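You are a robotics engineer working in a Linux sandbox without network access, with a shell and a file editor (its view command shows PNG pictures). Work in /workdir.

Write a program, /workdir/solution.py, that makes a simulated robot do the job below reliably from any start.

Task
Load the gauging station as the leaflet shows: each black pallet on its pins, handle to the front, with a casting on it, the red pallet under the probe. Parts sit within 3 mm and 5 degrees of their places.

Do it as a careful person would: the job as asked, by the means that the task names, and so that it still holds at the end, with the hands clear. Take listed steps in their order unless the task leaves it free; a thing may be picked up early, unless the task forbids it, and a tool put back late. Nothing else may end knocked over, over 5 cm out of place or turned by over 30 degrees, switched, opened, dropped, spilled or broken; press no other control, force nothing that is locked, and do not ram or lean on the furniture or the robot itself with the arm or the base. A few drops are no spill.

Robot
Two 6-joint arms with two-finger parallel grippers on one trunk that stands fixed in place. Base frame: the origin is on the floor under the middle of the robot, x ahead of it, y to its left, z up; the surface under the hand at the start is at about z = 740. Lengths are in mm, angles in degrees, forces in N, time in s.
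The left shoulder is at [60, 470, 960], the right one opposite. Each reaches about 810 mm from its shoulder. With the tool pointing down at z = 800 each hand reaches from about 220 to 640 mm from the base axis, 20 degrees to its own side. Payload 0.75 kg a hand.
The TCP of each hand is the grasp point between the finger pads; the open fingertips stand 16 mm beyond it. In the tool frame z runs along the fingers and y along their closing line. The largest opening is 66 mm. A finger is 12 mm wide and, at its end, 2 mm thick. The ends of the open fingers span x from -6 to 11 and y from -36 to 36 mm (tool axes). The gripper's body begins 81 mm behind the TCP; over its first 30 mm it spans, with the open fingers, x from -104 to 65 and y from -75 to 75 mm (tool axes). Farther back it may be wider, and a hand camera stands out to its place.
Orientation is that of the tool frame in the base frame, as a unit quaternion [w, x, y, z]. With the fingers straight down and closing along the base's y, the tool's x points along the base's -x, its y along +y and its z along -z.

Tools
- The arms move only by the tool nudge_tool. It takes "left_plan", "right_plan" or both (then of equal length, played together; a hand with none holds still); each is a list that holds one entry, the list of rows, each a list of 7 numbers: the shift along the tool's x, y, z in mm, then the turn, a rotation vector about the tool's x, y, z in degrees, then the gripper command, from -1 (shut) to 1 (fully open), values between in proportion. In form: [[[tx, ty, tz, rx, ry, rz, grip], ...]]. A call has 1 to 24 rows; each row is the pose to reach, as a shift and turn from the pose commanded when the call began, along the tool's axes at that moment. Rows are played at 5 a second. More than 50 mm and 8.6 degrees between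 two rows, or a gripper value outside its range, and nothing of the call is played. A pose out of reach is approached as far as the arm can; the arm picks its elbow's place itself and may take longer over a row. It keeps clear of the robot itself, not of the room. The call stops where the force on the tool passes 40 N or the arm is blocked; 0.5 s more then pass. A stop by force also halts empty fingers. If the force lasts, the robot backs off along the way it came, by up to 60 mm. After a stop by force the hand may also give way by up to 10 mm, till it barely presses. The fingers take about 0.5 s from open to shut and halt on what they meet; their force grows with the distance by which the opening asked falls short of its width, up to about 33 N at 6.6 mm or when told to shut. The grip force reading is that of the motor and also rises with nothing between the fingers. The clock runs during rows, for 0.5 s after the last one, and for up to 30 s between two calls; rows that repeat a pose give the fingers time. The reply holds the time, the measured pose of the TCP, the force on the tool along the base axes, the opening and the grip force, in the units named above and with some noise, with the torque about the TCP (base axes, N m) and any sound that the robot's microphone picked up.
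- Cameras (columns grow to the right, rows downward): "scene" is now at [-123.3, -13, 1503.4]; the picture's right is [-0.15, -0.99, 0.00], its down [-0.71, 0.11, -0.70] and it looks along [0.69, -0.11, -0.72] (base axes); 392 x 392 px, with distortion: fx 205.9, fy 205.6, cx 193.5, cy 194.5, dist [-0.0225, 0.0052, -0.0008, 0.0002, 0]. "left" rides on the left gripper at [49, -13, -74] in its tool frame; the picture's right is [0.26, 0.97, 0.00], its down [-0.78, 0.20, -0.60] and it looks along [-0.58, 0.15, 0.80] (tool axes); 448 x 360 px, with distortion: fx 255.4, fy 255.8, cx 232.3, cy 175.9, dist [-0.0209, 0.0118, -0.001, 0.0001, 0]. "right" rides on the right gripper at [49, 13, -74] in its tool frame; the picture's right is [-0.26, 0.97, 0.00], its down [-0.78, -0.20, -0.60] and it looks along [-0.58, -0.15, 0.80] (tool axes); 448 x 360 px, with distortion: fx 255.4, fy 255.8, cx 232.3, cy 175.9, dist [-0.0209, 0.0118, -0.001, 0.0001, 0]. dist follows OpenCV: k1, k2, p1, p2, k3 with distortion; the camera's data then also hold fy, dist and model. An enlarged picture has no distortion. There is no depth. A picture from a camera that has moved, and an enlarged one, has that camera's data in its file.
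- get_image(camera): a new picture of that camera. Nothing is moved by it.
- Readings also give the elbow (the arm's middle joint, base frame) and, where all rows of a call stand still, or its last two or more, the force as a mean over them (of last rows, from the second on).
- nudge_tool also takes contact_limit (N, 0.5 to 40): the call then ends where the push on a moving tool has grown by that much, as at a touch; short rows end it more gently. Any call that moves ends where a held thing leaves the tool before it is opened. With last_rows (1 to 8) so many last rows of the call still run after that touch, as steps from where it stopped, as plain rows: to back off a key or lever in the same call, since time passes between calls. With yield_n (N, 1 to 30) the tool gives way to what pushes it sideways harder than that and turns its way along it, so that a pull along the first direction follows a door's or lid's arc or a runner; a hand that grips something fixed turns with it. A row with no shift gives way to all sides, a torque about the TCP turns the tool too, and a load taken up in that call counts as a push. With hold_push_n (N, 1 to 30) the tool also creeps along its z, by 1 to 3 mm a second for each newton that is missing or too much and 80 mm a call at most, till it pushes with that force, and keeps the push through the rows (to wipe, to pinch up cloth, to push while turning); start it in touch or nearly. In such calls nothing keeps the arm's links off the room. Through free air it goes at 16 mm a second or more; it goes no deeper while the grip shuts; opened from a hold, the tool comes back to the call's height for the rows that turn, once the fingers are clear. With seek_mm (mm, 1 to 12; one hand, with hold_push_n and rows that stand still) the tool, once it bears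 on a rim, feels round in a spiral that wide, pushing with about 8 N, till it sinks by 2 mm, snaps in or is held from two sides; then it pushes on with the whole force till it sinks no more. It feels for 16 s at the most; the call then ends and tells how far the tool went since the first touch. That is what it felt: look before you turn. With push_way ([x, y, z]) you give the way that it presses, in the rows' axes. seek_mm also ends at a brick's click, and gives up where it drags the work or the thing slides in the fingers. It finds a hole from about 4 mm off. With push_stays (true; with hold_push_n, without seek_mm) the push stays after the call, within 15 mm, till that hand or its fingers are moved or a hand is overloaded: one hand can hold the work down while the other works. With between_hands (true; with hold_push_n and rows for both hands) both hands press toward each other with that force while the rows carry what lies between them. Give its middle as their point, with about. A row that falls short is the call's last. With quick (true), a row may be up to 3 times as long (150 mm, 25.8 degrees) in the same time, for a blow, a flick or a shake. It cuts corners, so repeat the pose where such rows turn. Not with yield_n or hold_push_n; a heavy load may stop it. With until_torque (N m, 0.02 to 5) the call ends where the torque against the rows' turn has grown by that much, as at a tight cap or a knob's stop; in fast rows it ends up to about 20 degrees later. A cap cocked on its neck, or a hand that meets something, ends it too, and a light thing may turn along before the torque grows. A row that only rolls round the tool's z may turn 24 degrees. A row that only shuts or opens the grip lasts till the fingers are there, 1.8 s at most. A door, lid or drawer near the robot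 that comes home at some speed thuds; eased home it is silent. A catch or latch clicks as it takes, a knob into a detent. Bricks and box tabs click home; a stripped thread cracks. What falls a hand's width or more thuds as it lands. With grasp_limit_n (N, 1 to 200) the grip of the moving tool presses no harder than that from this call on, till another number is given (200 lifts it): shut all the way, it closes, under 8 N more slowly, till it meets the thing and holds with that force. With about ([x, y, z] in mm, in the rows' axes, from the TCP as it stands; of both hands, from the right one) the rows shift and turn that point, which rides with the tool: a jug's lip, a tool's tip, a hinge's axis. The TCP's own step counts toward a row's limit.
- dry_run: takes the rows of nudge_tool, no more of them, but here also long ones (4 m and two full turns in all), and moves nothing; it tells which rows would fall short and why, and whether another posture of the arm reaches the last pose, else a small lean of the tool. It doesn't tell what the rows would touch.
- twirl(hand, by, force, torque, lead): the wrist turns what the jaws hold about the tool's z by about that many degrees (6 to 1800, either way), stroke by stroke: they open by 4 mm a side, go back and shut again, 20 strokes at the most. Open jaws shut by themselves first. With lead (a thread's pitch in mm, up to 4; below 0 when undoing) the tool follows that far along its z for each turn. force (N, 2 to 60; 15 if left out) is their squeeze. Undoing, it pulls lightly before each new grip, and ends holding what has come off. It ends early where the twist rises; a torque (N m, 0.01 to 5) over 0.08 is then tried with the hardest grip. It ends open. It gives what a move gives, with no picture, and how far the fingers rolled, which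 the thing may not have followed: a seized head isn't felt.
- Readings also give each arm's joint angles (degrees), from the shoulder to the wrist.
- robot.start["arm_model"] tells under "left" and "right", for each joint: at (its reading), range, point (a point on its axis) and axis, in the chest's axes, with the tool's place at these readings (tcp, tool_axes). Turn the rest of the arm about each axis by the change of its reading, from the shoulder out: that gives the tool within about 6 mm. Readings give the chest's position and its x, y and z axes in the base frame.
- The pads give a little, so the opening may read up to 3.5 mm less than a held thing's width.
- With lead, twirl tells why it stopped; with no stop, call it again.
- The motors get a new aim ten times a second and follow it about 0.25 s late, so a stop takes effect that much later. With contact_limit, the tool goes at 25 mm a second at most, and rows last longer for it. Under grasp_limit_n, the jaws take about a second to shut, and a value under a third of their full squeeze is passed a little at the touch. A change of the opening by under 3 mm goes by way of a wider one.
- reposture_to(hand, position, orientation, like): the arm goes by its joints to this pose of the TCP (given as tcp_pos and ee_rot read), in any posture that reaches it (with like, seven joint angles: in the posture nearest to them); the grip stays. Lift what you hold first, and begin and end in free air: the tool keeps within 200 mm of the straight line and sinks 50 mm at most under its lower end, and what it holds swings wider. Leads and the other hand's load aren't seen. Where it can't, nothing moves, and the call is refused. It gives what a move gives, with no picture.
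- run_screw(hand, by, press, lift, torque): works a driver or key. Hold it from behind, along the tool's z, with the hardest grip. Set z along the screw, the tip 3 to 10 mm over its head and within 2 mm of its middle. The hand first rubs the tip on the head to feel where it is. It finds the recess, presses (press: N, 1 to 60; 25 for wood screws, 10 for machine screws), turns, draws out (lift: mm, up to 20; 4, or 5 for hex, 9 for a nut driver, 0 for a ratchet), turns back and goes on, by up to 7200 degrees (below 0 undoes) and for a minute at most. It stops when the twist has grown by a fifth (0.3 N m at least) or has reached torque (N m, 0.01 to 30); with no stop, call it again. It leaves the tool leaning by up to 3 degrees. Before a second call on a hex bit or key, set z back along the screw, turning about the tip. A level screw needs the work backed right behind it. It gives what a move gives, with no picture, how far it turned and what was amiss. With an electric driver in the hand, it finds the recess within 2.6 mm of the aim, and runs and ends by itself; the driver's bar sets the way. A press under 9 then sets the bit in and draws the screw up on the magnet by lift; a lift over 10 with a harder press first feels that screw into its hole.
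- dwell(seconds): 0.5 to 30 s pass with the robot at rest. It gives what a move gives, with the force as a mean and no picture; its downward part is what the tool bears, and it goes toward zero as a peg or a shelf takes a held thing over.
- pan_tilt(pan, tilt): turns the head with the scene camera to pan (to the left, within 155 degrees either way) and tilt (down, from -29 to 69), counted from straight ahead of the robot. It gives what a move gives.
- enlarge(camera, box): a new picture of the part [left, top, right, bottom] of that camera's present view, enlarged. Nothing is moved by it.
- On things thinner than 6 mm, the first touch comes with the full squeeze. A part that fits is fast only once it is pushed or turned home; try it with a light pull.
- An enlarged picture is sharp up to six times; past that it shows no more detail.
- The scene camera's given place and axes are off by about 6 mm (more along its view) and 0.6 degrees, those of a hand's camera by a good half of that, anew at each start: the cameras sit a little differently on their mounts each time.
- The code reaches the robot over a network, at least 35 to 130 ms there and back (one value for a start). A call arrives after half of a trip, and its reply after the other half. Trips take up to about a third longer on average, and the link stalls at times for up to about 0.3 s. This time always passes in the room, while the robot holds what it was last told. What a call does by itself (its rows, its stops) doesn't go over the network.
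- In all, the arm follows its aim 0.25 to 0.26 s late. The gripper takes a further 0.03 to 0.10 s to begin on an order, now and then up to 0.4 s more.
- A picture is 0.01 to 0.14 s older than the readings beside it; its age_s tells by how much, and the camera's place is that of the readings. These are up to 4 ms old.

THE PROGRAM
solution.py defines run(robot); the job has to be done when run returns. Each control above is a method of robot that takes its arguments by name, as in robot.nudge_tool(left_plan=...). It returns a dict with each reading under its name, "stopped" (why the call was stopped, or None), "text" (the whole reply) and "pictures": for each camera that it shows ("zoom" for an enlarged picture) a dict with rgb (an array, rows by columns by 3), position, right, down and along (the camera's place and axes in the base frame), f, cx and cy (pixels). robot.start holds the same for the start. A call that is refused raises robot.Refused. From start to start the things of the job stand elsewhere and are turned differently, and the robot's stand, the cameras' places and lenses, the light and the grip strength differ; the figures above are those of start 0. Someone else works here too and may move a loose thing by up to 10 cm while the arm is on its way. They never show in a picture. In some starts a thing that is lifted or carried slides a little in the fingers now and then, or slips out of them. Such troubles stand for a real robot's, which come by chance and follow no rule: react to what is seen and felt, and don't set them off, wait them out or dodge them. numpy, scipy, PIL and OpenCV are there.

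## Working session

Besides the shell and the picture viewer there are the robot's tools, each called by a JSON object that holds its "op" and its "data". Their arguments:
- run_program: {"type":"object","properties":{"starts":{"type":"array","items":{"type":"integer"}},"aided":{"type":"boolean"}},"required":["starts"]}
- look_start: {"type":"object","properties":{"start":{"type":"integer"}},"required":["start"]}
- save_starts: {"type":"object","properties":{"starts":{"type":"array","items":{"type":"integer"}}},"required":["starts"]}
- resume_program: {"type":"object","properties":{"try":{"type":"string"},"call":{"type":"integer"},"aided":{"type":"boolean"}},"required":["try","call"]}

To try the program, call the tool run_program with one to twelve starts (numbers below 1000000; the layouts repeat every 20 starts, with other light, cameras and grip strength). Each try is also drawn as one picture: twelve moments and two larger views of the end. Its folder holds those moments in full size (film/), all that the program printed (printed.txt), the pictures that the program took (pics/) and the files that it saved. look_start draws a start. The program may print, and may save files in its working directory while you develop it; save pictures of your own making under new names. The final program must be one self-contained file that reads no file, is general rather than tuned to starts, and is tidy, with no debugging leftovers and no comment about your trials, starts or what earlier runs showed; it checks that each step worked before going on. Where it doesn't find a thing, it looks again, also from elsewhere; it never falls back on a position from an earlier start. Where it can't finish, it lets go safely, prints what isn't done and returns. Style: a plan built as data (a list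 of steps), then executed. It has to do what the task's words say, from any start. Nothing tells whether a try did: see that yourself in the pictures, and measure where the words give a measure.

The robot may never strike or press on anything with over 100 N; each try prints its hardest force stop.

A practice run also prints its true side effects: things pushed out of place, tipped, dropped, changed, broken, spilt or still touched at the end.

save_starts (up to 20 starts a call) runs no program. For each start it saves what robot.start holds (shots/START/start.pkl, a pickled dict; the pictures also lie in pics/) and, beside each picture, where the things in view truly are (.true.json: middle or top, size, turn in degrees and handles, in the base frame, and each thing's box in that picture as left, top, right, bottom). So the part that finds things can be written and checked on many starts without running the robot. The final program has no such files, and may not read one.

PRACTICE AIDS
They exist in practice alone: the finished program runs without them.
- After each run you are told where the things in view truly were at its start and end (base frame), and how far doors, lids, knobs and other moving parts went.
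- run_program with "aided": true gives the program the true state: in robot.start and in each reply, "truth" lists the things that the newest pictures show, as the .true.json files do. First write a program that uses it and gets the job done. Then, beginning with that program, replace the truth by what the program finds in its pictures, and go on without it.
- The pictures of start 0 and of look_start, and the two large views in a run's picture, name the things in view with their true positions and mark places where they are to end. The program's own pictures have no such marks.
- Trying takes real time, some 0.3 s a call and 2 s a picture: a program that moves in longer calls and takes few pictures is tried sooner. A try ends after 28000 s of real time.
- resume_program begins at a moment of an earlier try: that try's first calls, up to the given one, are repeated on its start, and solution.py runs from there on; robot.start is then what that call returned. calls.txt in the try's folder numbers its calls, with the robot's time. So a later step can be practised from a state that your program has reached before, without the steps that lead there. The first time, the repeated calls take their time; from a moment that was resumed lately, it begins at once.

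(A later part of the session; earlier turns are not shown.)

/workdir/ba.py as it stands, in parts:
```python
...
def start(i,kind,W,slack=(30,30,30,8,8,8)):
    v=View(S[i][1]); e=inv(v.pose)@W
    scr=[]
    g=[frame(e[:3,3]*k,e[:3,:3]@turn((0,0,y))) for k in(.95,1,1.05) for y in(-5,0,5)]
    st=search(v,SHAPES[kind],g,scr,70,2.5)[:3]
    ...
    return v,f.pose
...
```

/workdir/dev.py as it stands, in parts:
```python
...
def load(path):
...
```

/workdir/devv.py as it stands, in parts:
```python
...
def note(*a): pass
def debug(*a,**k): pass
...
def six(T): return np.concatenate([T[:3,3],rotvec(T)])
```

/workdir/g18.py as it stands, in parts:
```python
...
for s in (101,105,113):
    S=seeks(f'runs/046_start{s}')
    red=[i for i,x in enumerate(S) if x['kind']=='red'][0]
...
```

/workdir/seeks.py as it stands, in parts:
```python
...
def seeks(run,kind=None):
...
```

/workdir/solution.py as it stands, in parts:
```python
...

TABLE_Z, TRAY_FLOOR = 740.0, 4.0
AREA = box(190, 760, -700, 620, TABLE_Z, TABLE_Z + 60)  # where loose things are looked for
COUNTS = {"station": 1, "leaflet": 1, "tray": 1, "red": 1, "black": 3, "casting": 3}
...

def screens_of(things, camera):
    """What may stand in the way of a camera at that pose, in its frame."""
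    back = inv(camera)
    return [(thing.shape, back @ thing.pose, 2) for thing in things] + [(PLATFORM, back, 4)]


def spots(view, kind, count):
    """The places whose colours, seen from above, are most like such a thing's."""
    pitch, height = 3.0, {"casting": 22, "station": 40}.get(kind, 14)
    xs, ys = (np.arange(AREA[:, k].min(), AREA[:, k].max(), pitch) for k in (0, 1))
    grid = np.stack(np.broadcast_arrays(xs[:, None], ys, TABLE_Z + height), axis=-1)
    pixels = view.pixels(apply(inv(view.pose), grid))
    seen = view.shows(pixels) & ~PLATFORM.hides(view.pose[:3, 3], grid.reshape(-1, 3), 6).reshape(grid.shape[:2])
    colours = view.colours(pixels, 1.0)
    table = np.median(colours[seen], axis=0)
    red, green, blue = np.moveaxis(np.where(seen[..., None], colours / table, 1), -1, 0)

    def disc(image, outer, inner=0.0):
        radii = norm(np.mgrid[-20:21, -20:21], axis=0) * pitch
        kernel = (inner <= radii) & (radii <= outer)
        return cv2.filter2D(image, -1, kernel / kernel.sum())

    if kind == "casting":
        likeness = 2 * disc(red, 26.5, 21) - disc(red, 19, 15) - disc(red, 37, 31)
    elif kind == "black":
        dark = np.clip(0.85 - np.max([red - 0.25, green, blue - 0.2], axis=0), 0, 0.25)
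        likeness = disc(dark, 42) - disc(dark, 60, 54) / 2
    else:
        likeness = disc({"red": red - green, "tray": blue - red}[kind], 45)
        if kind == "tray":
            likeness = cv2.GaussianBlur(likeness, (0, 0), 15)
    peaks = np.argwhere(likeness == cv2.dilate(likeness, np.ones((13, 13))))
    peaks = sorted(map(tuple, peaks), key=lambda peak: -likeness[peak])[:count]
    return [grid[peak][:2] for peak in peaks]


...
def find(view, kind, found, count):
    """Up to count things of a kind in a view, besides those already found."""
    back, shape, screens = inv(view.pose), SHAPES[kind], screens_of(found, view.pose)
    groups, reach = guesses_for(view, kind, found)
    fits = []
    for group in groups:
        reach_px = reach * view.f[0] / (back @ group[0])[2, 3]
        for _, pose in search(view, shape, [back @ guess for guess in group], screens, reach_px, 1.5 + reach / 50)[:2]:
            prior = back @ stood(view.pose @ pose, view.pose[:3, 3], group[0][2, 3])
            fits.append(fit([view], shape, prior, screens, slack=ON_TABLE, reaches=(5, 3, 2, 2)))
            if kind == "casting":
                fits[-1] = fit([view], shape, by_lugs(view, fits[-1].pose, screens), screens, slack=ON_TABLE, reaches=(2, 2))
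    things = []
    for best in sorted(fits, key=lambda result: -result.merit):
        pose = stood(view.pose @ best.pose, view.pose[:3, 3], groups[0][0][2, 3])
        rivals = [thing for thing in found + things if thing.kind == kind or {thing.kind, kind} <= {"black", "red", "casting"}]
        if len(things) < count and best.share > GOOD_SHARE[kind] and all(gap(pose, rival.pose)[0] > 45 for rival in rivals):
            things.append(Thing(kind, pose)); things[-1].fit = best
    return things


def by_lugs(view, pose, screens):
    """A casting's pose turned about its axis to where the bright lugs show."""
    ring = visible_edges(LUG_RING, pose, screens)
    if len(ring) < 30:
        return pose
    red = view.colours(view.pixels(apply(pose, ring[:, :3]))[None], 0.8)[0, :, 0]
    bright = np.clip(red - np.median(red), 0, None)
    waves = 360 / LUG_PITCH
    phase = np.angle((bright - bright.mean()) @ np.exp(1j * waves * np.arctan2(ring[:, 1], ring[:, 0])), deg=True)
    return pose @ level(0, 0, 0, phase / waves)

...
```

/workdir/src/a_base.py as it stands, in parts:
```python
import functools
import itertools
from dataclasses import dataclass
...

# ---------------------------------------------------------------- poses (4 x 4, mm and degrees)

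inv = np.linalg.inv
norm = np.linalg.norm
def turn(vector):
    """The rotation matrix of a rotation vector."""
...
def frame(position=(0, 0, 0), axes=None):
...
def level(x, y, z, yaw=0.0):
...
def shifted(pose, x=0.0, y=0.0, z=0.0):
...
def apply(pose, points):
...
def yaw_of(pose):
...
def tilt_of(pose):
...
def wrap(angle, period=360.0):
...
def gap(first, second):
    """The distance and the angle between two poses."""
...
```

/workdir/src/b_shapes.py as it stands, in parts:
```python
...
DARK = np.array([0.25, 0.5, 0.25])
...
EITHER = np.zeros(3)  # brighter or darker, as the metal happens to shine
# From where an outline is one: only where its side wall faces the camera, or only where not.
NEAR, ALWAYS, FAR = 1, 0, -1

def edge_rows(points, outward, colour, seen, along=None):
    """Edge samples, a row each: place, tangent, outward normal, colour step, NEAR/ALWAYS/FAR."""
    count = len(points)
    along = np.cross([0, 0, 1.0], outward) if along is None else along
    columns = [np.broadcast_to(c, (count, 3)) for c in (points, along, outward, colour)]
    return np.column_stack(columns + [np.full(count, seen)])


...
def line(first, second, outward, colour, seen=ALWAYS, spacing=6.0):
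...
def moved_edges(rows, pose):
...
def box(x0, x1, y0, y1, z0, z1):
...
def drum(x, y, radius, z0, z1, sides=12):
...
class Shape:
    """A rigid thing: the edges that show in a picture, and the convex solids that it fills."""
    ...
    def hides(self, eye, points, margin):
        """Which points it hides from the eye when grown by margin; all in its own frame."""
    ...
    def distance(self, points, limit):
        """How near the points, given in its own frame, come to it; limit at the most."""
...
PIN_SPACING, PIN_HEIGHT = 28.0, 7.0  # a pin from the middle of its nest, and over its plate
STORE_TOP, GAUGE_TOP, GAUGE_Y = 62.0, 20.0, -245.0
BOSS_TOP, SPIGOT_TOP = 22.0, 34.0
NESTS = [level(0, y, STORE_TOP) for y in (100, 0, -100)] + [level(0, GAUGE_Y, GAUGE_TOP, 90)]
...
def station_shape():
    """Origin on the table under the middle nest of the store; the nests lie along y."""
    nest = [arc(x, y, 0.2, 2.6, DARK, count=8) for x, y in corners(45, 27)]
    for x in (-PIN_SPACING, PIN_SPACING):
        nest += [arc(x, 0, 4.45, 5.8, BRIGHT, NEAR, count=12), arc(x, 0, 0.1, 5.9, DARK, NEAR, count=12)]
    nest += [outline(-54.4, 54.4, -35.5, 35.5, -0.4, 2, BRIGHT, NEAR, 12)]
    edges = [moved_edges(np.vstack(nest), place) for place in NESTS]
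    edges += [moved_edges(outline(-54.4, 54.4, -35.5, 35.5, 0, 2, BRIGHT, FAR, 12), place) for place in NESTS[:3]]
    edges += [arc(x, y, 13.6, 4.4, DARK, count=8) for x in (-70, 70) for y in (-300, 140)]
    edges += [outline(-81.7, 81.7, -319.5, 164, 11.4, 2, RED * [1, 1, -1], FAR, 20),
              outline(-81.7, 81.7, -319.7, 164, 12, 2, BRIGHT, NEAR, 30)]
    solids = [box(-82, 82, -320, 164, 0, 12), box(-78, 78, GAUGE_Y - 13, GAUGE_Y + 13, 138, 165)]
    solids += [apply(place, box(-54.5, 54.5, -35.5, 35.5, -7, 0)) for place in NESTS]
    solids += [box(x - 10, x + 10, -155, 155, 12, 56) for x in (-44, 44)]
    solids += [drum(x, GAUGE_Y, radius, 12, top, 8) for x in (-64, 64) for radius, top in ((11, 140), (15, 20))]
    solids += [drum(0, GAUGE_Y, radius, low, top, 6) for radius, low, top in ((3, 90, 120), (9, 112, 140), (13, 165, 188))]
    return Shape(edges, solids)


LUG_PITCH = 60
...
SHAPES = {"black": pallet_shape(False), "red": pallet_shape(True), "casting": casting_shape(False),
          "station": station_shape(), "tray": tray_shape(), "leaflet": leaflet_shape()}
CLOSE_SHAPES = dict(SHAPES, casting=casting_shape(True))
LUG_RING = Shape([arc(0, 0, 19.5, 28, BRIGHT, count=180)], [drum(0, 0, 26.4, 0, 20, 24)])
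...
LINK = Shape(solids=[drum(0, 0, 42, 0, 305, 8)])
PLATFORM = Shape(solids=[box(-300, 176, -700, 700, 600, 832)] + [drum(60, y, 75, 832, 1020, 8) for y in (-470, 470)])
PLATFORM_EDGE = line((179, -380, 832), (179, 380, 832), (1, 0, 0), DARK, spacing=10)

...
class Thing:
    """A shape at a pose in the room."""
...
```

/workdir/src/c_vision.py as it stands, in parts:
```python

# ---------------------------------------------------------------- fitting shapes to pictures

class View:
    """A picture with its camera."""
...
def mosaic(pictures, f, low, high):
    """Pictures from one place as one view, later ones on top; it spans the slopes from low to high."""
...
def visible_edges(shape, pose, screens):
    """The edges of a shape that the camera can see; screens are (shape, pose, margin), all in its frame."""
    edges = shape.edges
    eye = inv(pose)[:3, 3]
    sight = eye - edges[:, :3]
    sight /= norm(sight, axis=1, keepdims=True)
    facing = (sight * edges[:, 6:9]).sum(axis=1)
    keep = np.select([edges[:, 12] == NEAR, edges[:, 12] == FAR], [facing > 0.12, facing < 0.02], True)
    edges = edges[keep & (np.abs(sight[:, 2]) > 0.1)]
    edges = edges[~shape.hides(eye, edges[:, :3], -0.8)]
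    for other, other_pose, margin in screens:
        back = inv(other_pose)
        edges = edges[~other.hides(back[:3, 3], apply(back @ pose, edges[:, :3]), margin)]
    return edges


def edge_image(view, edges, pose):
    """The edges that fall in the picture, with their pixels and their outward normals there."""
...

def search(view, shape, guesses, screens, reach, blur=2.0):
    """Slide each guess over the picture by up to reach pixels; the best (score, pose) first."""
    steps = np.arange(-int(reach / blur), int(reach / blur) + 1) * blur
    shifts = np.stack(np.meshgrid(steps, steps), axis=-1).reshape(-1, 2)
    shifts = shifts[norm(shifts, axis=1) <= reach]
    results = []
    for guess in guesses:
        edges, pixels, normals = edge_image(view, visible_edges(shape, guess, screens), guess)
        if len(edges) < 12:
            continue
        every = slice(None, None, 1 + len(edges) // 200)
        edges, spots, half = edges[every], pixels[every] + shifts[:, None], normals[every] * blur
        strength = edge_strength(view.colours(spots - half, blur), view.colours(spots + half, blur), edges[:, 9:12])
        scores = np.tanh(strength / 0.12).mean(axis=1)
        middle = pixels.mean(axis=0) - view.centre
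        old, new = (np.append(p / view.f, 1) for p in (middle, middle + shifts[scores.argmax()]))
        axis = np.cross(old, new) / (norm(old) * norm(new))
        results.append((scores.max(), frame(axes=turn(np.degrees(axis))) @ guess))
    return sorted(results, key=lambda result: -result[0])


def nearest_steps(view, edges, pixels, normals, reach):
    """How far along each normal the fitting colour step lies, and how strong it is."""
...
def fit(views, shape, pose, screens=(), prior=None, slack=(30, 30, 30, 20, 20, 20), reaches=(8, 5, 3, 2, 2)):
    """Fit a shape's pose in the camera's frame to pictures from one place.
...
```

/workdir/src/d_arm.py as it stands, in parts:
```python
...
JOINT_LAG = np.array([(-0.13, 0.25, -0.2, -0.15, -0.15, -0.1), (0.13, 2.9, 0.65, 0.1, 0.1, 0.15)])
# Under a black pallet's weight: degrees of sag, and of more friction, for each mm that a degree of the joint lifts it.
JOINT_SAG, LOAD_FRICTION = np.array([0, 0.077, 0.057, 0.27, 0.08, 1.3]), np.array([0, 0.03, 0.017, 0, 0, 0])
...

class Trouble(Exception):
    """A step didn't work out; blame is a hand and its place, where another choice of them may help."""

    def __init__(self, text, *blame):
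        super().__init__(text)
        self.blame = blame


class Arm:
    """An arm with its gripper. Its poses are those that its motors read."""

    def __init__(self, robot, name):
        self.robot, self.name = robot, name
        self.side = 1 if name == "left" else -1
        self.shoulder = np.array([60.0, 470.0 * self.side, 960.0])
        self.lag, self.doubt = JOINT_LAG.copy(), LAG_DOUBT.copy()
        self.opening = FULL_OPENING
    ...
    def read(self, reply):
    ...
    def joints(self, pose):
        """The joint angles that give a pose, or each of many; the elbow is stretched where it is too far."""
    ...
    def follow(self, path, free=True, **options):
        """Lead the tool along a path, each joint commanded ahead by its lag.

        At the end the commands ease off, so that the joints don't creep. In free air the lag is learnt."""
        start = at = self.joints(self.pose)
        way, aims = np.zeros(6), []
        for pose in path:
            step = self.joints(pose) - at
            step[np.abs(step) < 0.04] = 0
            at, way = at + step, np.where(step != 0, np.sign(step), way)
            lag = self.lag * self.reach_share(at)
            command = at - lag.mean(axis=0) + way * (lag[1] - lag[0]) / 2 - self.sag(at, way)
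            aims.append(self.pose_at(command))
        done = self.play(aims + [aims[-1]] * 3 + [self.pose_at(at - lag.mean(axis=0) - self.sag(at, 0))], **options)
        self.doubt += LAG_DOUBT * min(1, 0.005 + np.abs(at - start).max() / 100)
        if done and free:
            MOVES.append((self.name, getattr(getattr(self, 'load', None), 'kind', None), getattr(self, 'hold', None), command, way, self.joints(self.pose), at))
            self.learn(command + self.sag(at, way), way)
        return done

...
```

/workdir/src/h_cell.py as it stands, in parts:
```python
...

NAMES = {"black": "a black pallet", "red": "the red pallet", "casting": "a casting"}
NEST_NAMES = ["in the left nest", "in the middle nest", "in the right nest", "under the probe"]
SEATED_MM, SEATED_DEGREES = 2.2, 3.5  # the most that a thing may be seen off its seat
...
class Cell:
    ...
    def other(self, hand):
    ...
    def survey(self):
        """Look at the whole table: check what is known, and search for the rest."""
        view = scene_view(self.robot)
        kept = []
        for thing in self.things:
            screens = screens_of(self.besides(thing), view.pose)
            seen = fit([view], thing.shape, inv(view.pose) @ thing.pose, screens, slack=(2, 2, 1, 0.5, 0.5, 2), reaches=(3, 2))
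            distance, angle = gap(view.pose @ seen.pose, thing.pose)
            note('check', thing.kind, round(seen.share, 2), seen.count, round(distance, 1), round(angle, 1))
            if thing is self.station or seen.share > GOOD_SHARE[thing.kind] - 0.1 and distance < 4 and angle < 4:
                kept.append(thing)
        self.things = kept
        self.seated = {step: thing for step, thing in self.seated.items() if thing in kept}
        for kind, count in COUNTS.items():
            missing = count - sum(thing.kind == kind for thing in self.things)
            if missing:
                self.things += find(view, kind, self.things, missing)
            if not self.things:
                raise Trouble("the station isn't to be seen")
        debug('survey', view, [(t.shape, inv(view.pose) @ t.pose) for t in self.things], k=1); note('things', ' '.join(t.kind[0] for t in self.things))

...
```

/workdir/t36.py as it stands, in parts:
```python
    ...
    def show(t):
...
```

View /workdir/view/m.png

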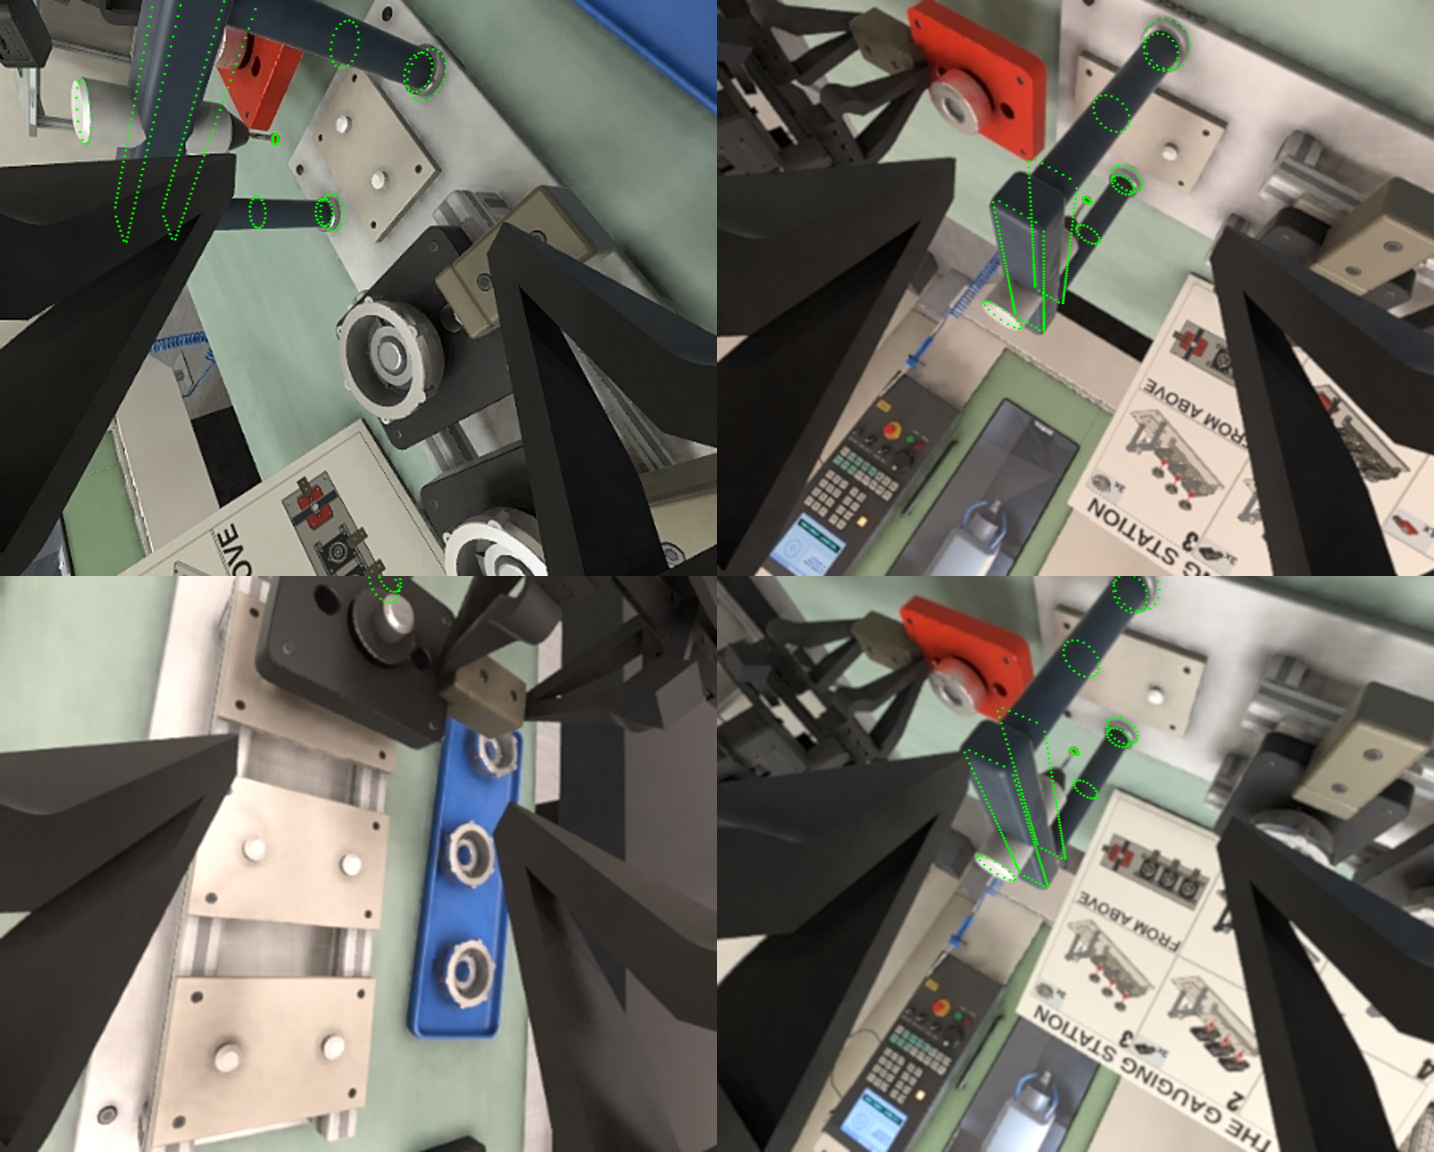

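```bash
cd /workdir && python3 - <<'EOF'
import re
p='src/b_shapes.py'; s=open(p).read()
s=s.replace('''# From where an outline is one: only where its side wall faces the camera, or only where not.
NEAR, ALWAYS, FAR = 1, 0, -1''','''# From where an outline is one: only where its side wall faces the camera, only where not, or only edge on.
NEAR, ALWAYS, FAR, EDGE_ON = 1, 0, -1, 2''')
s=s.replace('colour step, NEAR/ALWAYS/FAR."""','colour step, from where it is seen."""')
s=s.replace('''    solids = [box(-82, 82, -320, 164, 0, 12)''','''    post = line((POST_RADIUS, 0, 24), (POST_RADIUS, 0, 132), (1, 0, 0), DARK, EDGE_ON, 12)
    for x in (-64, 64):
        edges += [moved_edges(post, level(x, GAUGE_Y, 0, yaw)) for yaw in range(0, 360, 15)]
    solids = [box(-82, 82, -320, 164, 0, 12)''')
s=s.replace("STORE_TOP, GAUGE_TOP, GAUGE_Y = 62.0, 20.0, -245.0","STORE_TOP, GAUGE_TOP, GAUGE_Y, POST_RADIUS = 62.0, 20.0, -245.0, 11.0")
s=s.replace("for radius, top in ((11, 140), (15, 20))","for radius, top in ((POST_RADIUS, 140), (15, 20))")
s=s.replace("PLATFORM = Shape(solids=[box(-300, 176, -700, 700, 600, 832)] + [drum(60, y, 75, 832, 1020, 8) for y in (-470, 470)])",
"PLATFORM = Shape(solids=[box(-300, 176, -700, 700, 600, 832)]\n                 + [drum(60, y, radius, 832, top) for y in (-470, 470) for radius, top in ((100, 945), (75, 1020))])")
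open(p,'w').write(s)
p='src/c_vision.py'; s=open(p).read()
s=s.replace('''    keep = np.select([edges[:, 12] == NEAR, edges[:, 12] == FAR], [facing > 0.12, facing < 0.02], True)''','''    keep = np.select([edges[:, 12] == seen for seen in (NEAR, FAR, EDGE_ON)],
                     [facing > 0.12, facing < 0.02, np.abs(facing) < 0.1], True)''')
open(p,'w').write(s)
EOF
cat > g19.py <<'EOF'
from seeks import *
for s in (101,104,105,112,113):
    S=seeks(f'runs/046_start{s}')
    for x in S:
        if x['kind'].startswith('station') and len(x['views'])==2:
            E=x['edges']; v=x['views'][1]
            # find which nest: try all, choose the one where the station fits
            best=max(((fit([v],SHAPES['station'],x['pose']@inv(N@level(0,0,z,yw)),slack=(.01,)*6,reaches=(2,)).merit,i,z,yw) for i,N in enumerate(NESTS) for z in (0,22) for yw in (range(0,360,60) if z else [0])))
            st=x['pose']@inv(NESTS[best[1]]@level(0,0,best[2],best[3]))
            e=visible_edges(SHAPES['station'],st,x['screens']); e=e[e[:,12]==EDGE_ON]
            if not len(e): continue
            e,px,n=edge_image(v,e,st)
            if len(e)<8: continue
            m,sg=nearest_steps(v,e,px,n,3); mm=m*apply(st,e[:,:3])[:,2]/v.f[0]; ok=sg>.03
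            o=[]
            for sx in (-1,1):
                k=ok&(np.sign(e[:,0])==sx)
                if k.sum()>6:
                    a=e[k,6:8]; d=a[0]; side=np.sign(a@d); 
                    if abs(side.mean())<.7: o.append(f'post{sx} dr {(np.median(mm[k][side>0])+np.median(mm[k][side<0]))/2:.2f} shift {(np.median(mm[k][side>0])-np.median(mm[k][side<0]))/2*d}')
            print(s,x['n'],best[1],len(e),ok.sum(),*o)
EOF
python3 g19.py
```

```text
101 28 1 54 54 post-1 dr -1.04 shift [-0.16  0.59] post1 dr 0.05 shift [ 0.96 -1.65]
101 57 2 10 10 post-1 dr -0.28 shift [-0.81 -1.4 ]
101 68 1 11 10
101 90 3 29 24 post-1 dr -0.23 shift [-2.   -1.16] post1 dr -0.46 shift [0.8 0.8]
104 6 2 11 10
104 18 2 22 16 post-1 dr -2.08 shift [-0.05  0.01]
104 29 1 63 63 post-1 dr -0.98 shift [-0.25  0.92] post1 dr -0.29 shift [1.83 0.  ]
104 54 2 35 31 post-1 dr -0.70 shift [-1.67  0.45] post1 dr -0.74 shift [2.71 0.  ]
105 18 1 53 32
105 29 0 8 8
105 40 2 18 13 post-1 dr -0.67 shift [-1.38  0.8 ]
105 75 3 31 31 post-1 dr -0.25 shift [-0.19 -0.7 ] post1 dr -0.63 shift [0.07 0.25]
112 12 2 17 4
112 23 1 13 13
112 47 2 16 16 post-1 dr -0.61 shift [-1.81 -1.05]
112 60 1 20 6
112 72 1 16 16 post-1 dr -0.86 shift [-0.11  0.43]
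112 96 1 14 13 post1 dr -0.46 shift [0.13 0.5 ]
112 123 1 22 22 post-1 dr -0.60 shift [-0.57  0.98]
113 23 1 23 23 post-1 dr -0.79 shift [-0.28  1.03]
113 34 3 31 4
113 45 2 30 30 post-1 dr -0.57 shift [-1.8  -1.04] post1 dr -0.69 shift [0.65 1.12]
113 70 0 16 16
113 82 3 34 33 post-1 dr -0.46 shift [-0.97 -1.68] post1 dr -0.84 shift [0.01 0.05]
```

```bash
cd /workdir && python3 - <<'EOF'
p='src/a_base.py'; s=open(p).read()
s=s.replace("import functools\n","import copy\nimport functools\n")
open(p,'w').write(s)
p='src/b_shapes.py'; s=open(p).read()
s=s.replace("STORE_TOP, GAUGE_TOP, GAUGE_Y, POST_RADIUS = 62.0, 20.0, -245.0, 11.0","TABLE_Z, TRAY_FLOOR = 740.0, 4.0\nSTORE_TOP, GAUGE_TOP, GAUGE_Y = 62.0, 20.0, -245.0")
s=s.replace('''    post = line((POST_RADIUS, 0, 24), (POST_RADIUS, 0, 132), (1, 0, 0), DARK, EDGE_ON, 12)
    for x in (-64, 64):
        edges += [moved_edges(post, level(x, GAUGE_Y, 0, yaw)) for yaw in range(0, 360, 15)]
''','''    post = line((10.4, 0, 24), (10.4, 0, 132), (1, 0, 0), DARK, EDGE_ON, 12)
    edges += [moved_edges(post, level(x, GAUGE_Y, 0, yaw)) for x in (-65, 65) for yaw in range(0, 360, 15)]
''')
s=s.replace("for x in (-64, 64) for radius, top in ((POST_RADIUS, 140), (15, 20))","for x in (-65, 65) for radius, top in ((11, 140), (15, 20))")
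s+='''
    def moved(self, shift):
        return Thing(self.kind, shifted(self.pose, *shift), self.shape)


def nearest(points, things, limit):
    """How near the points come to the things; limit at the most."""
    low, high = points.min(axis=0), points.max(axis=0)
    middle, radius = (low + high) / 2, norm(high - low) / 2
    for thing in things:
        back = inv(thing.pose)
        centre = apply(back, middle)
        if norm(centre - np.clip(centre, thing.shape.low, thing.shape.high)) < radius + limit:
            limit = min(limit, thing.shape.distance(apply(back, points), max(limit, 1)))
    return limit


def apart(thing, things, limit):
    """How near a thing comes to the table and to others, their thin parts included."""
    points = thing.points
    return min([points[:, 2].min() - TABLE_Z, nearest(points, things, limit)]
               + [nearest(other.points, [thing], limit) for other in things])


def fall(thing, things):
    """How far a thing would sink before it meets something."""
    return next(depth for depth in itertools.count(0, 3) if apart(thing.moved((0, 0, -depth)), things, 2) < 2)
'''
open(p,'w').write(s)
p='src/c_vision.py'; s=open(p).read()
s=s.replace('''def search(view, shape, guesses, screens, reach, blur=2.0):
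    """Slide each guess over the picture by up to reach pixels; the best (score, pose) first."""''','''def search(view, shape, guesses, screens, reach, blur=2.0, taken=()):
    """Slide each guess over the picture by up to reach pixels, but not onto a taken place; the best (score, pose) first."""''')
s=s.replace('''        every = slice(None, None, 1 + len(edges) // 200)''','''        every = slice(None, None, 1 + len(edges) // (200 if len(guesses) < 60 else 100))''')
s=s.replace('''        middle = pixels.mean(axis=0) - view.centre
''','''        for place in taken:
            scores[norm(view.pixels(guess[:3, 3]) + shifts - view.pixels(place), axis=1) < 10] = -1
        middle = pixels.mean(axis=0) - view.centre
''')
s=s.rstrip('\n')+'''


def screens_of(things, camera):
    """What may stand in the way of a camera at that pose, in its frame."""
    back = inv(camera)
    return [(thing.shape, back @ thing.pose, 2) for thing in things] + [(PLATFORM, back, 4)]


def outlines(things, others, camera):
    """The edges of things that show past each other and past the others, in the room's frame."""
    rows = []
    for thing in things:
        screens = screens_of([other for other in things + others if other is not thing], camera)
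        shape = CLOSE_SHAPES.get(thing.kind, thing.shape)
        rows.append(moved_edges(visible_edges(shape, inv(camera) @ thing.pose, screens), thing.pose))
    rows = np.vstack(rows)
    rows[:, 12] = ALWAYS
    return rows
'''
open(p,'w').write(s)
p='src/d_arm.py'; s=open(p).read()
a=s.index('class Trouble'); b=s.index('class Arm')
trouble=s[a:b]; s=s[:a]+s[b:]
s=s.replace("            MOVES.append((self.name, getattr(getattr(self, 'load', None), 'kind', None), getattr(self, 'hold', None), command, way, self.joints(self.pose), at))\n","")
open(p,'w').write(s)
p='src/a_base.py'; s=open(p).read()
s=s.replace("# ---------------------------------------------------------------- poses",'''
class Trouble(Exception):
    """A move didn't work out; blame is a hand and its place, where another choice of them may help."""

    def __init__(self, text, *blame):
        super().__init__(text)
        self.blame = blame


class Stuck(Exception):
    """The job can't go on."""


# ---------------------------------------------------------------- poses''')
open(p,'w').write(s)
EOF
cat > src/e_survey.py <<'EOF'

# ---------------------------------------------------------------- finding the things

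AREA = box(190, 760, -700, 620, TABLE_Z, TABLE_Z + 60)  # where loose things are looked for
COUNTS = {"station": 1, "leaflet": 1, "tray": 1, "red": 1, "black": 3, "casting": 3}
PARTS = ("red", "black", "casting")
GOOD_SHARE = {"station": 0.7, "leaflet": 0.75, "tray": 0.45, "red": 0.74, "black": 0.74, "casting": 0.65}
# The enlarged parts of the scene camera's picture, as slopes: left, top, right, bottom.
TILES = [(-0.65, -0.65, 0.65, 0.1)] + [(left, -0.24, left + 0.58, 0.34) for left in (-0.85, -0.29, 0.27)]


def scene_view(robot):
    """A sharp view of the table from the head."""
    pictures = [robot.get_image(camera="scene")["pictures"]["scene"]]
    plain = View(pictures[0])
    for tile in TILES:
        pixels = np.clip(np.reshape(tile, (2, 2)) * plain.f + plain.centre, 0, plain.size - 1)
        pictures.append(robot.enlarge(camera="scene", box=pixels.astype(int).ravel().tolist())["pictures"]["zoom"])
    return mosaic(pictures, 700, np.array([-0.85, -0.55]), np.array([0.85, 0.34]))


def set_right(view, edges, slack, reaches):
    """Correct a view's pose by edges whose places in the room are known."""
    eye = frame(view.pose[:3, 3])
    seen = fit([view], Shape([moved_edges(edges, inv(eye))]), inv(view.pose) @ eye, slack=slack, reaches=reaches)
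    if seen.share > 0.5:
        view.pose = eye @ inv(seen.pose)


def spots(view, kind, count, found):
    """The places whose colours, seen from above, are most like such a thing's."""
    pitch, height, eye = 3.0, 22 if kind == "casting" else 14, view.pose[:3, 3]
    xs, ys = (np.arange(AREA[:, k].min(), AREA[:, k].max(), pitch) for k in (0, 1))
    grid = np.stack(np.broadcast_arrays(xs[:, None], ys, TABLE_Z + height), axis=-1)
    pixels = view.pixels(apply(inv(view.pose), grid))
    seen = view.shows(pixels) & ~PLATFORM.hides(eye, grid.reshape(-1, 3), 6).reshape(grid.shape[:2])
    if not seen.any():
        return []
    colours = view.colours(pixels, 1.0)
    table = np.median(colours[seen], axis=0)
    red, green, blue = np.moveaxis(np.where(seen[..., None], colours / table, 1), -1, 0)

    def disc(image, outer, inner=0.0):
        radii = norm(np.mgrid[-20:21, -20:21], axis=0) * pitch
        kernel = (inner <= radii) & (radii <= outer)
        return cv2.filter2D(image, -1, kernel / kernel.sum())

    if kind == "casting":
        likeness = 2 * disc(red, 26.5, 21) - disc(red, 19, 15) - disc(red, 37, 31)
    elif kind == "black":
        dark = np.clip(0.85 - np.max([red - 0.25, green, blue - 0.2], axis=0), 0, 0.25)
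        likeness = disc(dark, 42) - disc(dark, 60, 54) / 2
    else:
        likeness = disc({"red": red - green, "tray": blue - red}[kind], 45)
        if kind == "tray":
            likeness = cv2.GaussianBlur(likeness, (0, 0), 15)
    peaks = likeness == cv2.dilate(likeness, np.ones((13, 13)))
    places = grid[peaks][np.argsort(-likeness[peaks])][:8 * count]
    for thing in found:
        places = places[~thing.shape.hides(apply(inv(thing.pose), eye), apply(inv(thing.pose), places), 0)]
    return places[:count, :2]


def standing_guesses(view, kind, found):
    """Groups of poses that such a thing may have on the table, and how far (mm) from them it may be."""
    if kind == "station":
        return [[level(x, y, TABLE_Z, yaw) for yaw in range(-12, 13, 3)] for x in (440, 520, 600) for y in (-120, 0, 120)], 75
    if kind == "leaflet":
        station = found[0].pose
        return [[station @ level(x, y, 0, yaw) for yaw in range(-24, 25, 3)] for x in (120, 180) for y in (-120, -20, 80)], 65
    if kind == "tray":
        return [[level(x, y + along, TABLE_Z, yaw) for yaw in range(-40, 41, 5) for along in (-50, 0, 50)]
                for x, y in spots(view, kind, 2, [])], 40
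    if kind == "casting":
        return [[level(x, y, TABLE_Z + TRAY_FLOOR)] for x, y in spots(view, kind, 10, found)], 12
    return [[level(x, y, TABLE_Z, yaw) for yaw in range(0, 360, 10)] for x, y in spots(view, kind, 2 * COUNTS[kind] + 1, found)], 32


def fallen_guesses(thing, x, y):
    """The same for a part that may lie anyhow, x and y from where it was last."""
    middle = (thing.shape.low + thing.shape.high) / 2
    place = apply(thing.pose, middle) + [x, y, 0]
    place[2] = (place[2] + TABLE_Z + 25) / 2
    tilts = [turn(tilt * np.array([np.cos(way), np.sin(way), 0])) for tilt in range(0, 71, 14)
             for way in np.linspace(0, 2 * np.pi, 1 + round(25 * np.sin(np.radians(tilt))), endpoint=False)]
    if thing.kind == "casting":
        groups = [[axes] for axes in tilts]
    else:
        groups = [[axes @ turn((0, 0, yaw)) for axes in tilts] for yaw in range(0, 360, 12)]
    return [[thing.pose]] + [[frame(place - axes @ middle, axes) for axes in group] for group in groups], 56


def by_lugs(view, pose, screens):
    """A casting's pose turned about its axis to where the bright lugs show."""
    ring = visible_edges(LUG_RING, pose, screens)
    if len(ring) < 30:
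        return pose
    red = view.colours(view.pixels(apply(pose, ring[:, :3]))[None], 0.8)[0, :, 0]
    bright = np.clip(red - np.median(red), 0, None)
    waves = 360 / LUG_PITCH
    phase = np.angle((bright - bright.mean()) @ np.exp(1j * waves * np.arctan2(ring[:, 1], ring[:, 0])), deg=True)
    return pose @ level(0, 0, 0, phase / waves)


def is_askew(thing):
    """Whether it does other than stand on the table or in the tray."""
    return thing.kind in PARTS and (tilt_of(thing.pose) > 6 or thing.pose[2, 3] > TABLE_Z + 9)


def rested(thing, eye, things):
    """A thing as the eye sees it, moved along the line of sight to where something bears it."""
    ray = (thing.pose[:3, 3] - eye) / norm(thing.pose[:3, 3] - eye)
    if is_askew(thing):
        depth = min(range(-20, 21), key=lambda depth: abs(apart(thing.moved(depth * ray), things, 12)) + abs(depth) / 4)
        thing = thing.moved(depth * ray)
    if is_askew(thing):
        return thing
    floor = TABLE_Z + TRAY_FLOOR * (thing.kind == "casting")
    return Thing(thing.kind, level(*eye + ray * (floor - eye[2]) / ray[2], yaw_of(thing.pose)))


def find(view, kind, guesses, found, count):
    """Up to count things of a kind in a view, besides those already found."""
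    (groups, reach), back, shape, screens = guesses, inv(view.pose), SHAPES[kind], screens_of(found, view.pose)
    taken = [apply(back, thing.pose[:3, 3]) for thing in found if thing.kind == kind]
    starts, fits, things = [], [], []
    for group in groups:
        reach_px = reach * view.f[0] / max((back @ group[0])[2, 3], 250)
        hiding = screens if len(groups) <= 10 else []
        starts += search(view, shape, [back @ guess for guess in group], hiding, reach_px, 1.5 + reach / 50, taken)[:2]
    for _, pose in sorted(starts, key=lambda start: -start[0])[:24]:
        slack = (30, 30, 30, 10, 10, 20) if kind in PARTS else (30, 30, 5, 0.6, 0.6, 20)
        fits.append(fit([view], shape, pose, screens, slack=slack, reaches=(6, 4, 3, 2, 2)))
        if kind == "casting":
            fits[-1] = fit([view], shape, by_lugs(view, fits[-1].pose, screens), screens, slack=slack, reaches=(2, 2))
    fits.sort(key=lambda result: -result.merit)
    note('   find', kind, len(groups), [(round(f.share, 2), f.count) for f in fits[:5]])  # DBG
    for best in fits:
        if len(things) < count and best.share > GOOD_SHARE[kind] and (best.count >= 35 or kind not in PARTS):
            thing = rested(Thing(kind, view.pose @ best.pose), view.pose[:3, 3], found)
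            thing.fit, thing.raw = best, view.pose @ best.pose  # DBG
            if all(gap(thing.pose, other.pose)[0] > 35 for other in found + things if other.kind == kind):
                things.append(thing)
    return things


@dataclass(frozen=True)
class Step:
    """A part of that kind is to sit in that nest."""
    kind: str
    nest: int

    def __str__(self):
        part = {"black": "a black pallet", "red": "the red pallet", "casting": "a casting"}[self.kind]
        return part + " " + ["in the left nest", "in the middle nest", "in the right nest", "under the probe"][self.nest]


class Layout:
    """What is known of the things on the table."""

    def __init__(self, robot):
        self.robot = robot
        self.things = []  # the station first
        self.doubted = []  # things that may no longer be where they were
        self.seated = {}  # for each step that is done, its part
        self.eye = None  # the scene camera's pose, as the station shows it

    @property
    def station(self):
        return self.things[0]

    def besides(self, *things):
        return [thing for thing in self.things if thing not in things]

    def loose(self):
        return [thing for thing in self.besides(*self.seated.values()) if thing.kind in PARTS]

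    def landmarks(self):
        return [self.station] + [thing for thing in self.seated.values() if thing.kind != "casting"]

    def lacks(self, kind):
        return COUNTS[kind] - sum(thing.kind == kind for thing in self.things)

    def seat_of(self, step):
        return self.station.pose @ NESTS[step.nest] @ level(0, 0, BOSS_TOP if step.kind == "casting" else 0)

    def find_station(self):
        for pan in (0, 12, -12):
            self.robot.pan_tilt(pan=pan, tilt=50)
            view = scene_view(self.robot)
            set_right(view, PLATFORM_EDGE, (4, 4, 4, 0.4, 0.4, 0.4), (20, 14, 8, 4, 2))
            self.things = find(view, "station", standing_guesses(view, "station", []), [], 1)
            if self.things:
                set_right(view, outlines(self.things, [], view.pose), (8, 8, 8, 0.02, 0.02, 0.02), (3, 2, 2))
                self.eye = view.pose
                return
        raise Stuck("the station isn't to be seen")

    def shows(self, view, thing, before=()):
        """Whether a view shows a thing where it was; None if that place is hidden."""
        expected, screens = inv(view.pose) @ thing.pose, screens_of(self.besides(thing) + list(before), view.pose)
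        if len(edge_image(view, visible_edges(thing.shape, expected, screens), expected)[0]) < 40:
            return None
        seen = fit([view], thing.shape, expected, screens, slack=(2, 2, 1, 0.5, 0.5, 2), reaches=(4, 3, 2))
        note('check', thing.kind, round(seen.share, 2), seen.count, np.round(gap(seen.pose, expected), 1))  # DBG
        limit = 4 if thing.kind in PARTS else 8
        return bool(seen.share > GOOD_SHARE[thing.kind] - 0.13 and max(gap(seen.pose, expected)) < limit)

    def review(self):
        """Check all things from the head, and search for those that aren't where they were."""
        view = scene_view(self.robot)
        view.pose = self.eye
        self.doubted += [thing for thing in self.besides(self.station, *self.doubted) if self.shows(view, thing) is False]
        self.things = self.besides(*self.doubted)
        self.search(view)
        debug('survey', view, [(t.shape, inv(view.pose) @ t.pose) for t in self.things], k=1)  # DBG

    def search(self, view, before=()):
        """Search a view for what is lacking: standing anywhere, or lying anyhow near where it was."""
        def add(kind, guesses, count):
            new = find(view, kind, guesses, self.things + list(before), count)
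            for t in new: note('   found', kind, six(t.pose), round(t.fit.share, 2), t.fit.count, 'raw z', t.raw[2, 3].round(), 'tilt', tilt_of(t.raw).round())  # DBG
            self.things += new
            for old in self.doubted if new else []:
                if self.lacks(old.kind) and old not in self.things and self.shows(view, old, before):
                    self.things.append(old)

        for old in self.doubted:
            if self.lacks(old.kind) and self.shows(view, old, before):
                self.things.append(old)
        for kind in COUNTS:
            if self.lacks(kind):
                add(kind, standing_guesses(view, kind, self.things + list(before)), self.lacks(kind))
        for x, y in [(0, 0), *(95 * turn((0, 0, yaw))[:2, 0] for yaw in range(0, 360, 60))]:
            for old in self.doubted:
                if old.kind in PARTS and self.lacks(old.kind) and old not in self.things:
                    add(old.kind, fallen_guesses(old, x, y), 1)
        self.things += [old for old in self.doubted if old.kind not in PARTS and self.lacks(old.kind)]
        self.doubted = [old for old in self.doubted if self.lacks(old.kind) and old not in self.things]

    def hiding_places(self):
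        """Where a part that the head doesn't see may be: where it was, under the platform's edge, behind the station."""
        x, y = self.station.pose[:2, 3]
        places = [old.pose[:2, 3] for old in self.doubted] + [(230, y + along) for along in (0, -220, 220, -440, 440)]
        places += [(x + ahead, y + along) for ahead, along in ((0, -240), (0, 0), (130, -240), (130, 0), (80, -480), (80, 330))]
        return [np.append(place, TABLE_Z) for place in places]

    def confirm_steps(self):
        """A step stays done while its part is in place, and a casting's while its pallet is."""
        for step, thing in list(self.seated.items()):
            if thing not in self.things or step.kind == "casting" and Step("black", step.nest) not in self.seated:
                del self.seated[step]
EOF
cat > g6.py <<'EOF'
from devv import *
import sys
def truth(s): return json.load(open(f'shots/{s}/pics/000_scene.true.json'))
class Rb:
    def pan_tilt(self,**k): pass
G=globals(); import devv
for s in map(int,sys.argv[1:]):
    t0=time.time()
    devv.scene_view=lambda robot: mosaic([load(f'survey/{s}/pics/{n:03d}') for n in (3,10,4,5,6,7,8,9)],700,np.array([-.85,-.55]),np.array([.85,.34]))
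    L=Layout(Rb()); L.find_station(); L.review(); T=truth(s)['things']; line=f'{s}: {time.time()-t0:.0f}s eye {L.eye[:3,3].round()}'
    for x in L.things:
        kind=x.kind; name={'black':'small pallet','red':'small master pallet','casting':'small casting'}.get(kind)
        c=apply(x.pose,{'black':[-24,0,0],'red':[-24,0,0]}.get(kind,[0,0,0]))
        C=[t for t in T if t['name']==name]; e=''
        if C:
            b=min(C,key=lambda t:norm(t['centre'][:2]-c[:2])); e=f" {c[0]-b['centre'][0]:.0f},{c[1]-b['centre'][1]:.0f},{wrap(yaw_of(x.pose)-b['yaw']-90,60 if kind=='casting' else 360):.0f} z{x.raw[2,3]-740:.0f} t{tilt_of(x.raw):.0f}{'ASKEW' if is_askew(x) else ''}"
        line+=f' {kind[0]}[{x.fit.share*100:.0f}{e}]'
    print(line, 'LACK' if len(L.things)<10 else '',flush=True)
    pickle.dump([(x.kind,x.pose) for x in L.things],open(f'survey/{s}/found2.pkl','wb'))
EOF
cat > par.sh <<'EOF'
#!/bin/bash
# par.sh script.py : all 20 layouts on two processors
export OMP_NUM_THREADS=1 OPENBLAS_NUM_THREADS=1
python3 $1 0 1 2 3 4 5 6 7 8 9 > a.txt 2>&1 & python3 $1 10 11 12 13 14 15 16 17 18 19 > b.txt 2>&1; wait; cat a.txt b.txt
EOF
chmod +x par.sh; ./par.sh g6.py
```

```text
0: 17s eye [-124.   -0. 1496.] s[99] l[100] t[60] r[100 0,1,0 z-1 t0] b[97 -1,0,-0 z-3 t0] b[95 0,1,-0 z2 t1] b[90 0,-0,-0 z-4 t1] c[99 0,1,0 z2 t1] c[98 1,1,-0 z0 t1] c[95 1,1,-0 z2 t0] 
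1: 20s eye [-126.    0. 1500.] s[98] l[99] t[92] r[99 1,-4,0 z0 t0] b[96 1,-4,0 z-3 t0] b[93 1,-4,0 z1 t1] b[90 0,-3,0 z-2 t0] c[100 1,-3,0 z0 t1] c[100 1,-3,0 z-2 t2] c[100 1,-3,1 z0 t2] 
2: 24s eye [-118.   -1. 1491.] s[98] l[100] t[98] r[95 5,-12,-1 z-0 t1] b[97 1,-12,-0 z-3 t1] b[96 3,-12,-1 z3 t1] b[93 2,-12,-1 z-3 t1] c[99 4,-11,-1 z-4 t2] c[99 4,-11,0 z-6 t3] c[98 4,-12,0 z-4 t2] 
3: 23s eye [-135.   -2. 1506.] s[99] l[90] t[76] r[95 -2,-8,-0 z-3 t1] b[97 -3,-8,0 z-4 t0] b[93 -2,-8,0 z-2 t0] b[88 -2,-7,-1 z-1 t1] c[100 -1,-7,1 z-4 t3] c[100 -1,-7,0 z-5 t3] c[100 -1,-6,-0 z-6 t3] 
4: 18s eye [-127.    0. 1498.] s[99] l[100] t[85] r[93 -1,7,1 z-3 t0] b[95 -1,5,0 z1 t1] b[94 -0,6,0 z2 t1] b[92 0,6,0 z-3 t1] c[100 0,5,0 z-1 t1] c[100 0,5,1 z-0 t1] c[100 0,5,0 z1 t1] 
5: 19s eye [-133.   -1. 1506.] s[99] l[100] t[82] r[95 -4,5,0 z-3 t0] b[97 -5,5,0 z1 t1] b[96 -3,5,-0 z2 t1] b[93 -3,4,0 z-0 t1] c[100 -2,4,-0 z2 t1] c[100 -2,4,0 z-1 t2] c[99 -2,5,-0 z-1 t2] 
6: 21s eye [-122.    1. 1492.] s[99] l[100] t[58] r[99 2,5,-0 z-3 t0] b[97 3,5,1 z-2 t1] b[95 3,4,0 z-4 t0] b[93 3,5,1 z-1 t1] c[98 3,4,0 z-5 t2] c[98 4,4,0 z-5 t2] c[96 4,4,0 z-4 t2] 
7: 18s eye [-120.   -0. 1495.] s[99] l[100] t[97] r[92 3,-15,-1 z1 t0] b[95 1,-14,-0 z-6 t0] b[92 2,-13,-0 z-1 t1] b[91 1,-13,-0 z-1 t1] c[100 3,-12,-0 z-6 t3] c[100 3,-13,0 z-5 t3] c[100 2,-13,-0 z-2 t2] 
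8: 19s eye [-118.    1. 1489.] s[99] l[100] t[97] r[99 5,17,0 z-8 t1] b[97 9,14,1 z-1 t1] b[95 5,15,0 z-9 t0] b[92 7,13,0 z2 t1] c[100 7,12,0 z-4 t2] c[100 7,12,1 z-6 t2] c[96 6,14,-0 z-4 t2] 
9: 19s eye [-133.   -0. 1502.] s[99] l[100] t[77] r[94 -4,3,0 z-5 t1] b[96 -4,1,-0 z0 t1] b[94 -4,1,-0 z3 t1] b[91 -3,0,0 z2 t2] c[100 -2,1,-0 z-3 t2] c[100 -2,1,0 z-4 t2] c[100 -2,-0,-0 z-6 t2] 
10: 17s eye [-133.   -1. 1504.] s[98] l[99] t[98] r[98 -4,-16,0 z2 t1] b[96 -6,-16,-0 z-4 t0] b[93 -4,-15,-1 z1 t1] b[93 -5,-15,0 z-1 t1] c[98 -4,-14,-0 z-1 t1] c[94 -4,-15,-0 z-2 t1] c[93 -4,-14,-0 z-2 t1] 
11: 20s eye [-126.   -1. 1501.] s[98] l[95] t[77] r[98 0,-9,-0 z1 t0] b[95 -1,-7,0 z-2 t1] b[94 -1,-8,-0 z-6 t1] b[90 -0,-8,-0 z0 t1] c[100 1,-7,-1 z-2 t2] c[100 -0,-7,-1 z-4 t2] c[98 -0,-7,-1 z1 t1] 
12: 24s eye [-113.    1. 1485.] s[99] l[100] t[66] r[98 5,3,0 z-4 t0] b[97 5,2,0 z-3 t0] b[95 4,2,-0 z0 t0] b[88 5,2,-1 z-5 t1] c[100 5,2,-0 z-3 t1] c[100 6,2,-0 z-0 t1] c[100 6,2,-0 z-2 t1] 
13: 23s eye [-129.   -0. 1498.] s[100] l[100] t[76] r[96 1,-1,-1 z0 t0] b[97 -0,-1,1 z-5 t0] b[94 -0,-1,-1 z-1 t0] b[92 0,0,0 z-0 t1] c[100 0,0,0 z0 t1] c[100 0,0,0 z2 t1] c[100 1,-0,0 z0 t1] 
14: 19s eye [-127.   -0. 1496.] s[100] l[97] t[60] r[94 2,-4,-0 z-1 t1] b[97 1,-3,-1 z-3 t0] b[94 2,-2,-0 z-1 t1] b[93 1,-3,-0 z-1 t1] c[100 2,-2,-0 z-2 t2] c[98 2,-2,-0 z-1 t2] c[97 2,-2,-0 z-0 t1] 
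15: 19s eye [-115.    2. 1484.] s[99] l[100] t[76] r[97 10,-10,0 z1 t1] b[95 8,-10,-0 z-5 t1] b[93 8,-10,-0 z-3 t0] b[92 8,-8,-0 z0 t0] c[99 8,-8,-0 z-2 t2] c[98 8,-8,-0 z-3 t2] c[92 9,-9,-0 z-5 t2] 
16: 21s eye [-128.    0. 1501.] s[99] l[100] t[75] r[97 -2,14,-0 z-8 t0] b[96 -1,11,0 z1 t0] b[93 -1,12,0 z-5 t1] b[92 -1,9,0 z1 t1] c[100 0,10,0 z0 t1] c[100 1,10,-0 z-3 t2] c[100 -0,9,0 z-2 t1] 
17: 18s eye [-125.   -0. 1495.] s[99] l[100] t[60] r[94 2,-9,-1 z-3 t1] b[96 1,-9,-0 z-1 t0] b[96 2,-9,-0 z-1 t1] b[95 1,-8,-0 z-0 t1] c[98 3,-7,0 z-4 t3] c[94 3,-8,0 z-4 t2] c[93 3,-8,0 z-5 t3] 
18: 19s eye [-132.    0. 1498.] s[99] l[100] t[59] r[97 -0,-2,0 z-1 t0] b[96 -2,-2,0 z-1 t0] b[95 -1,-3,-0 z1 t1] b[91 -0,-2,-0 z-2 t0] c[100 -0,-2,-0 z-3 t1] c[100 -1,-2,0 z-3 t1] c[100 -0,-2,-0 z-2 t2] 
19: 20s eye [-122.    0. 1496.] s[99] l[100] t[75] r[98 1,7,0 z-4 t1] b[98 0,5,-0 z-5 t0] b[95 1,7,-0 z-3 t0] b[94 1,6,0 z-1 t0] c[100 2,6,-1 z-3 t2] c[100 2,6,-0 z-3 t2] c[96 2,6,-1 z-1 t2] 
```

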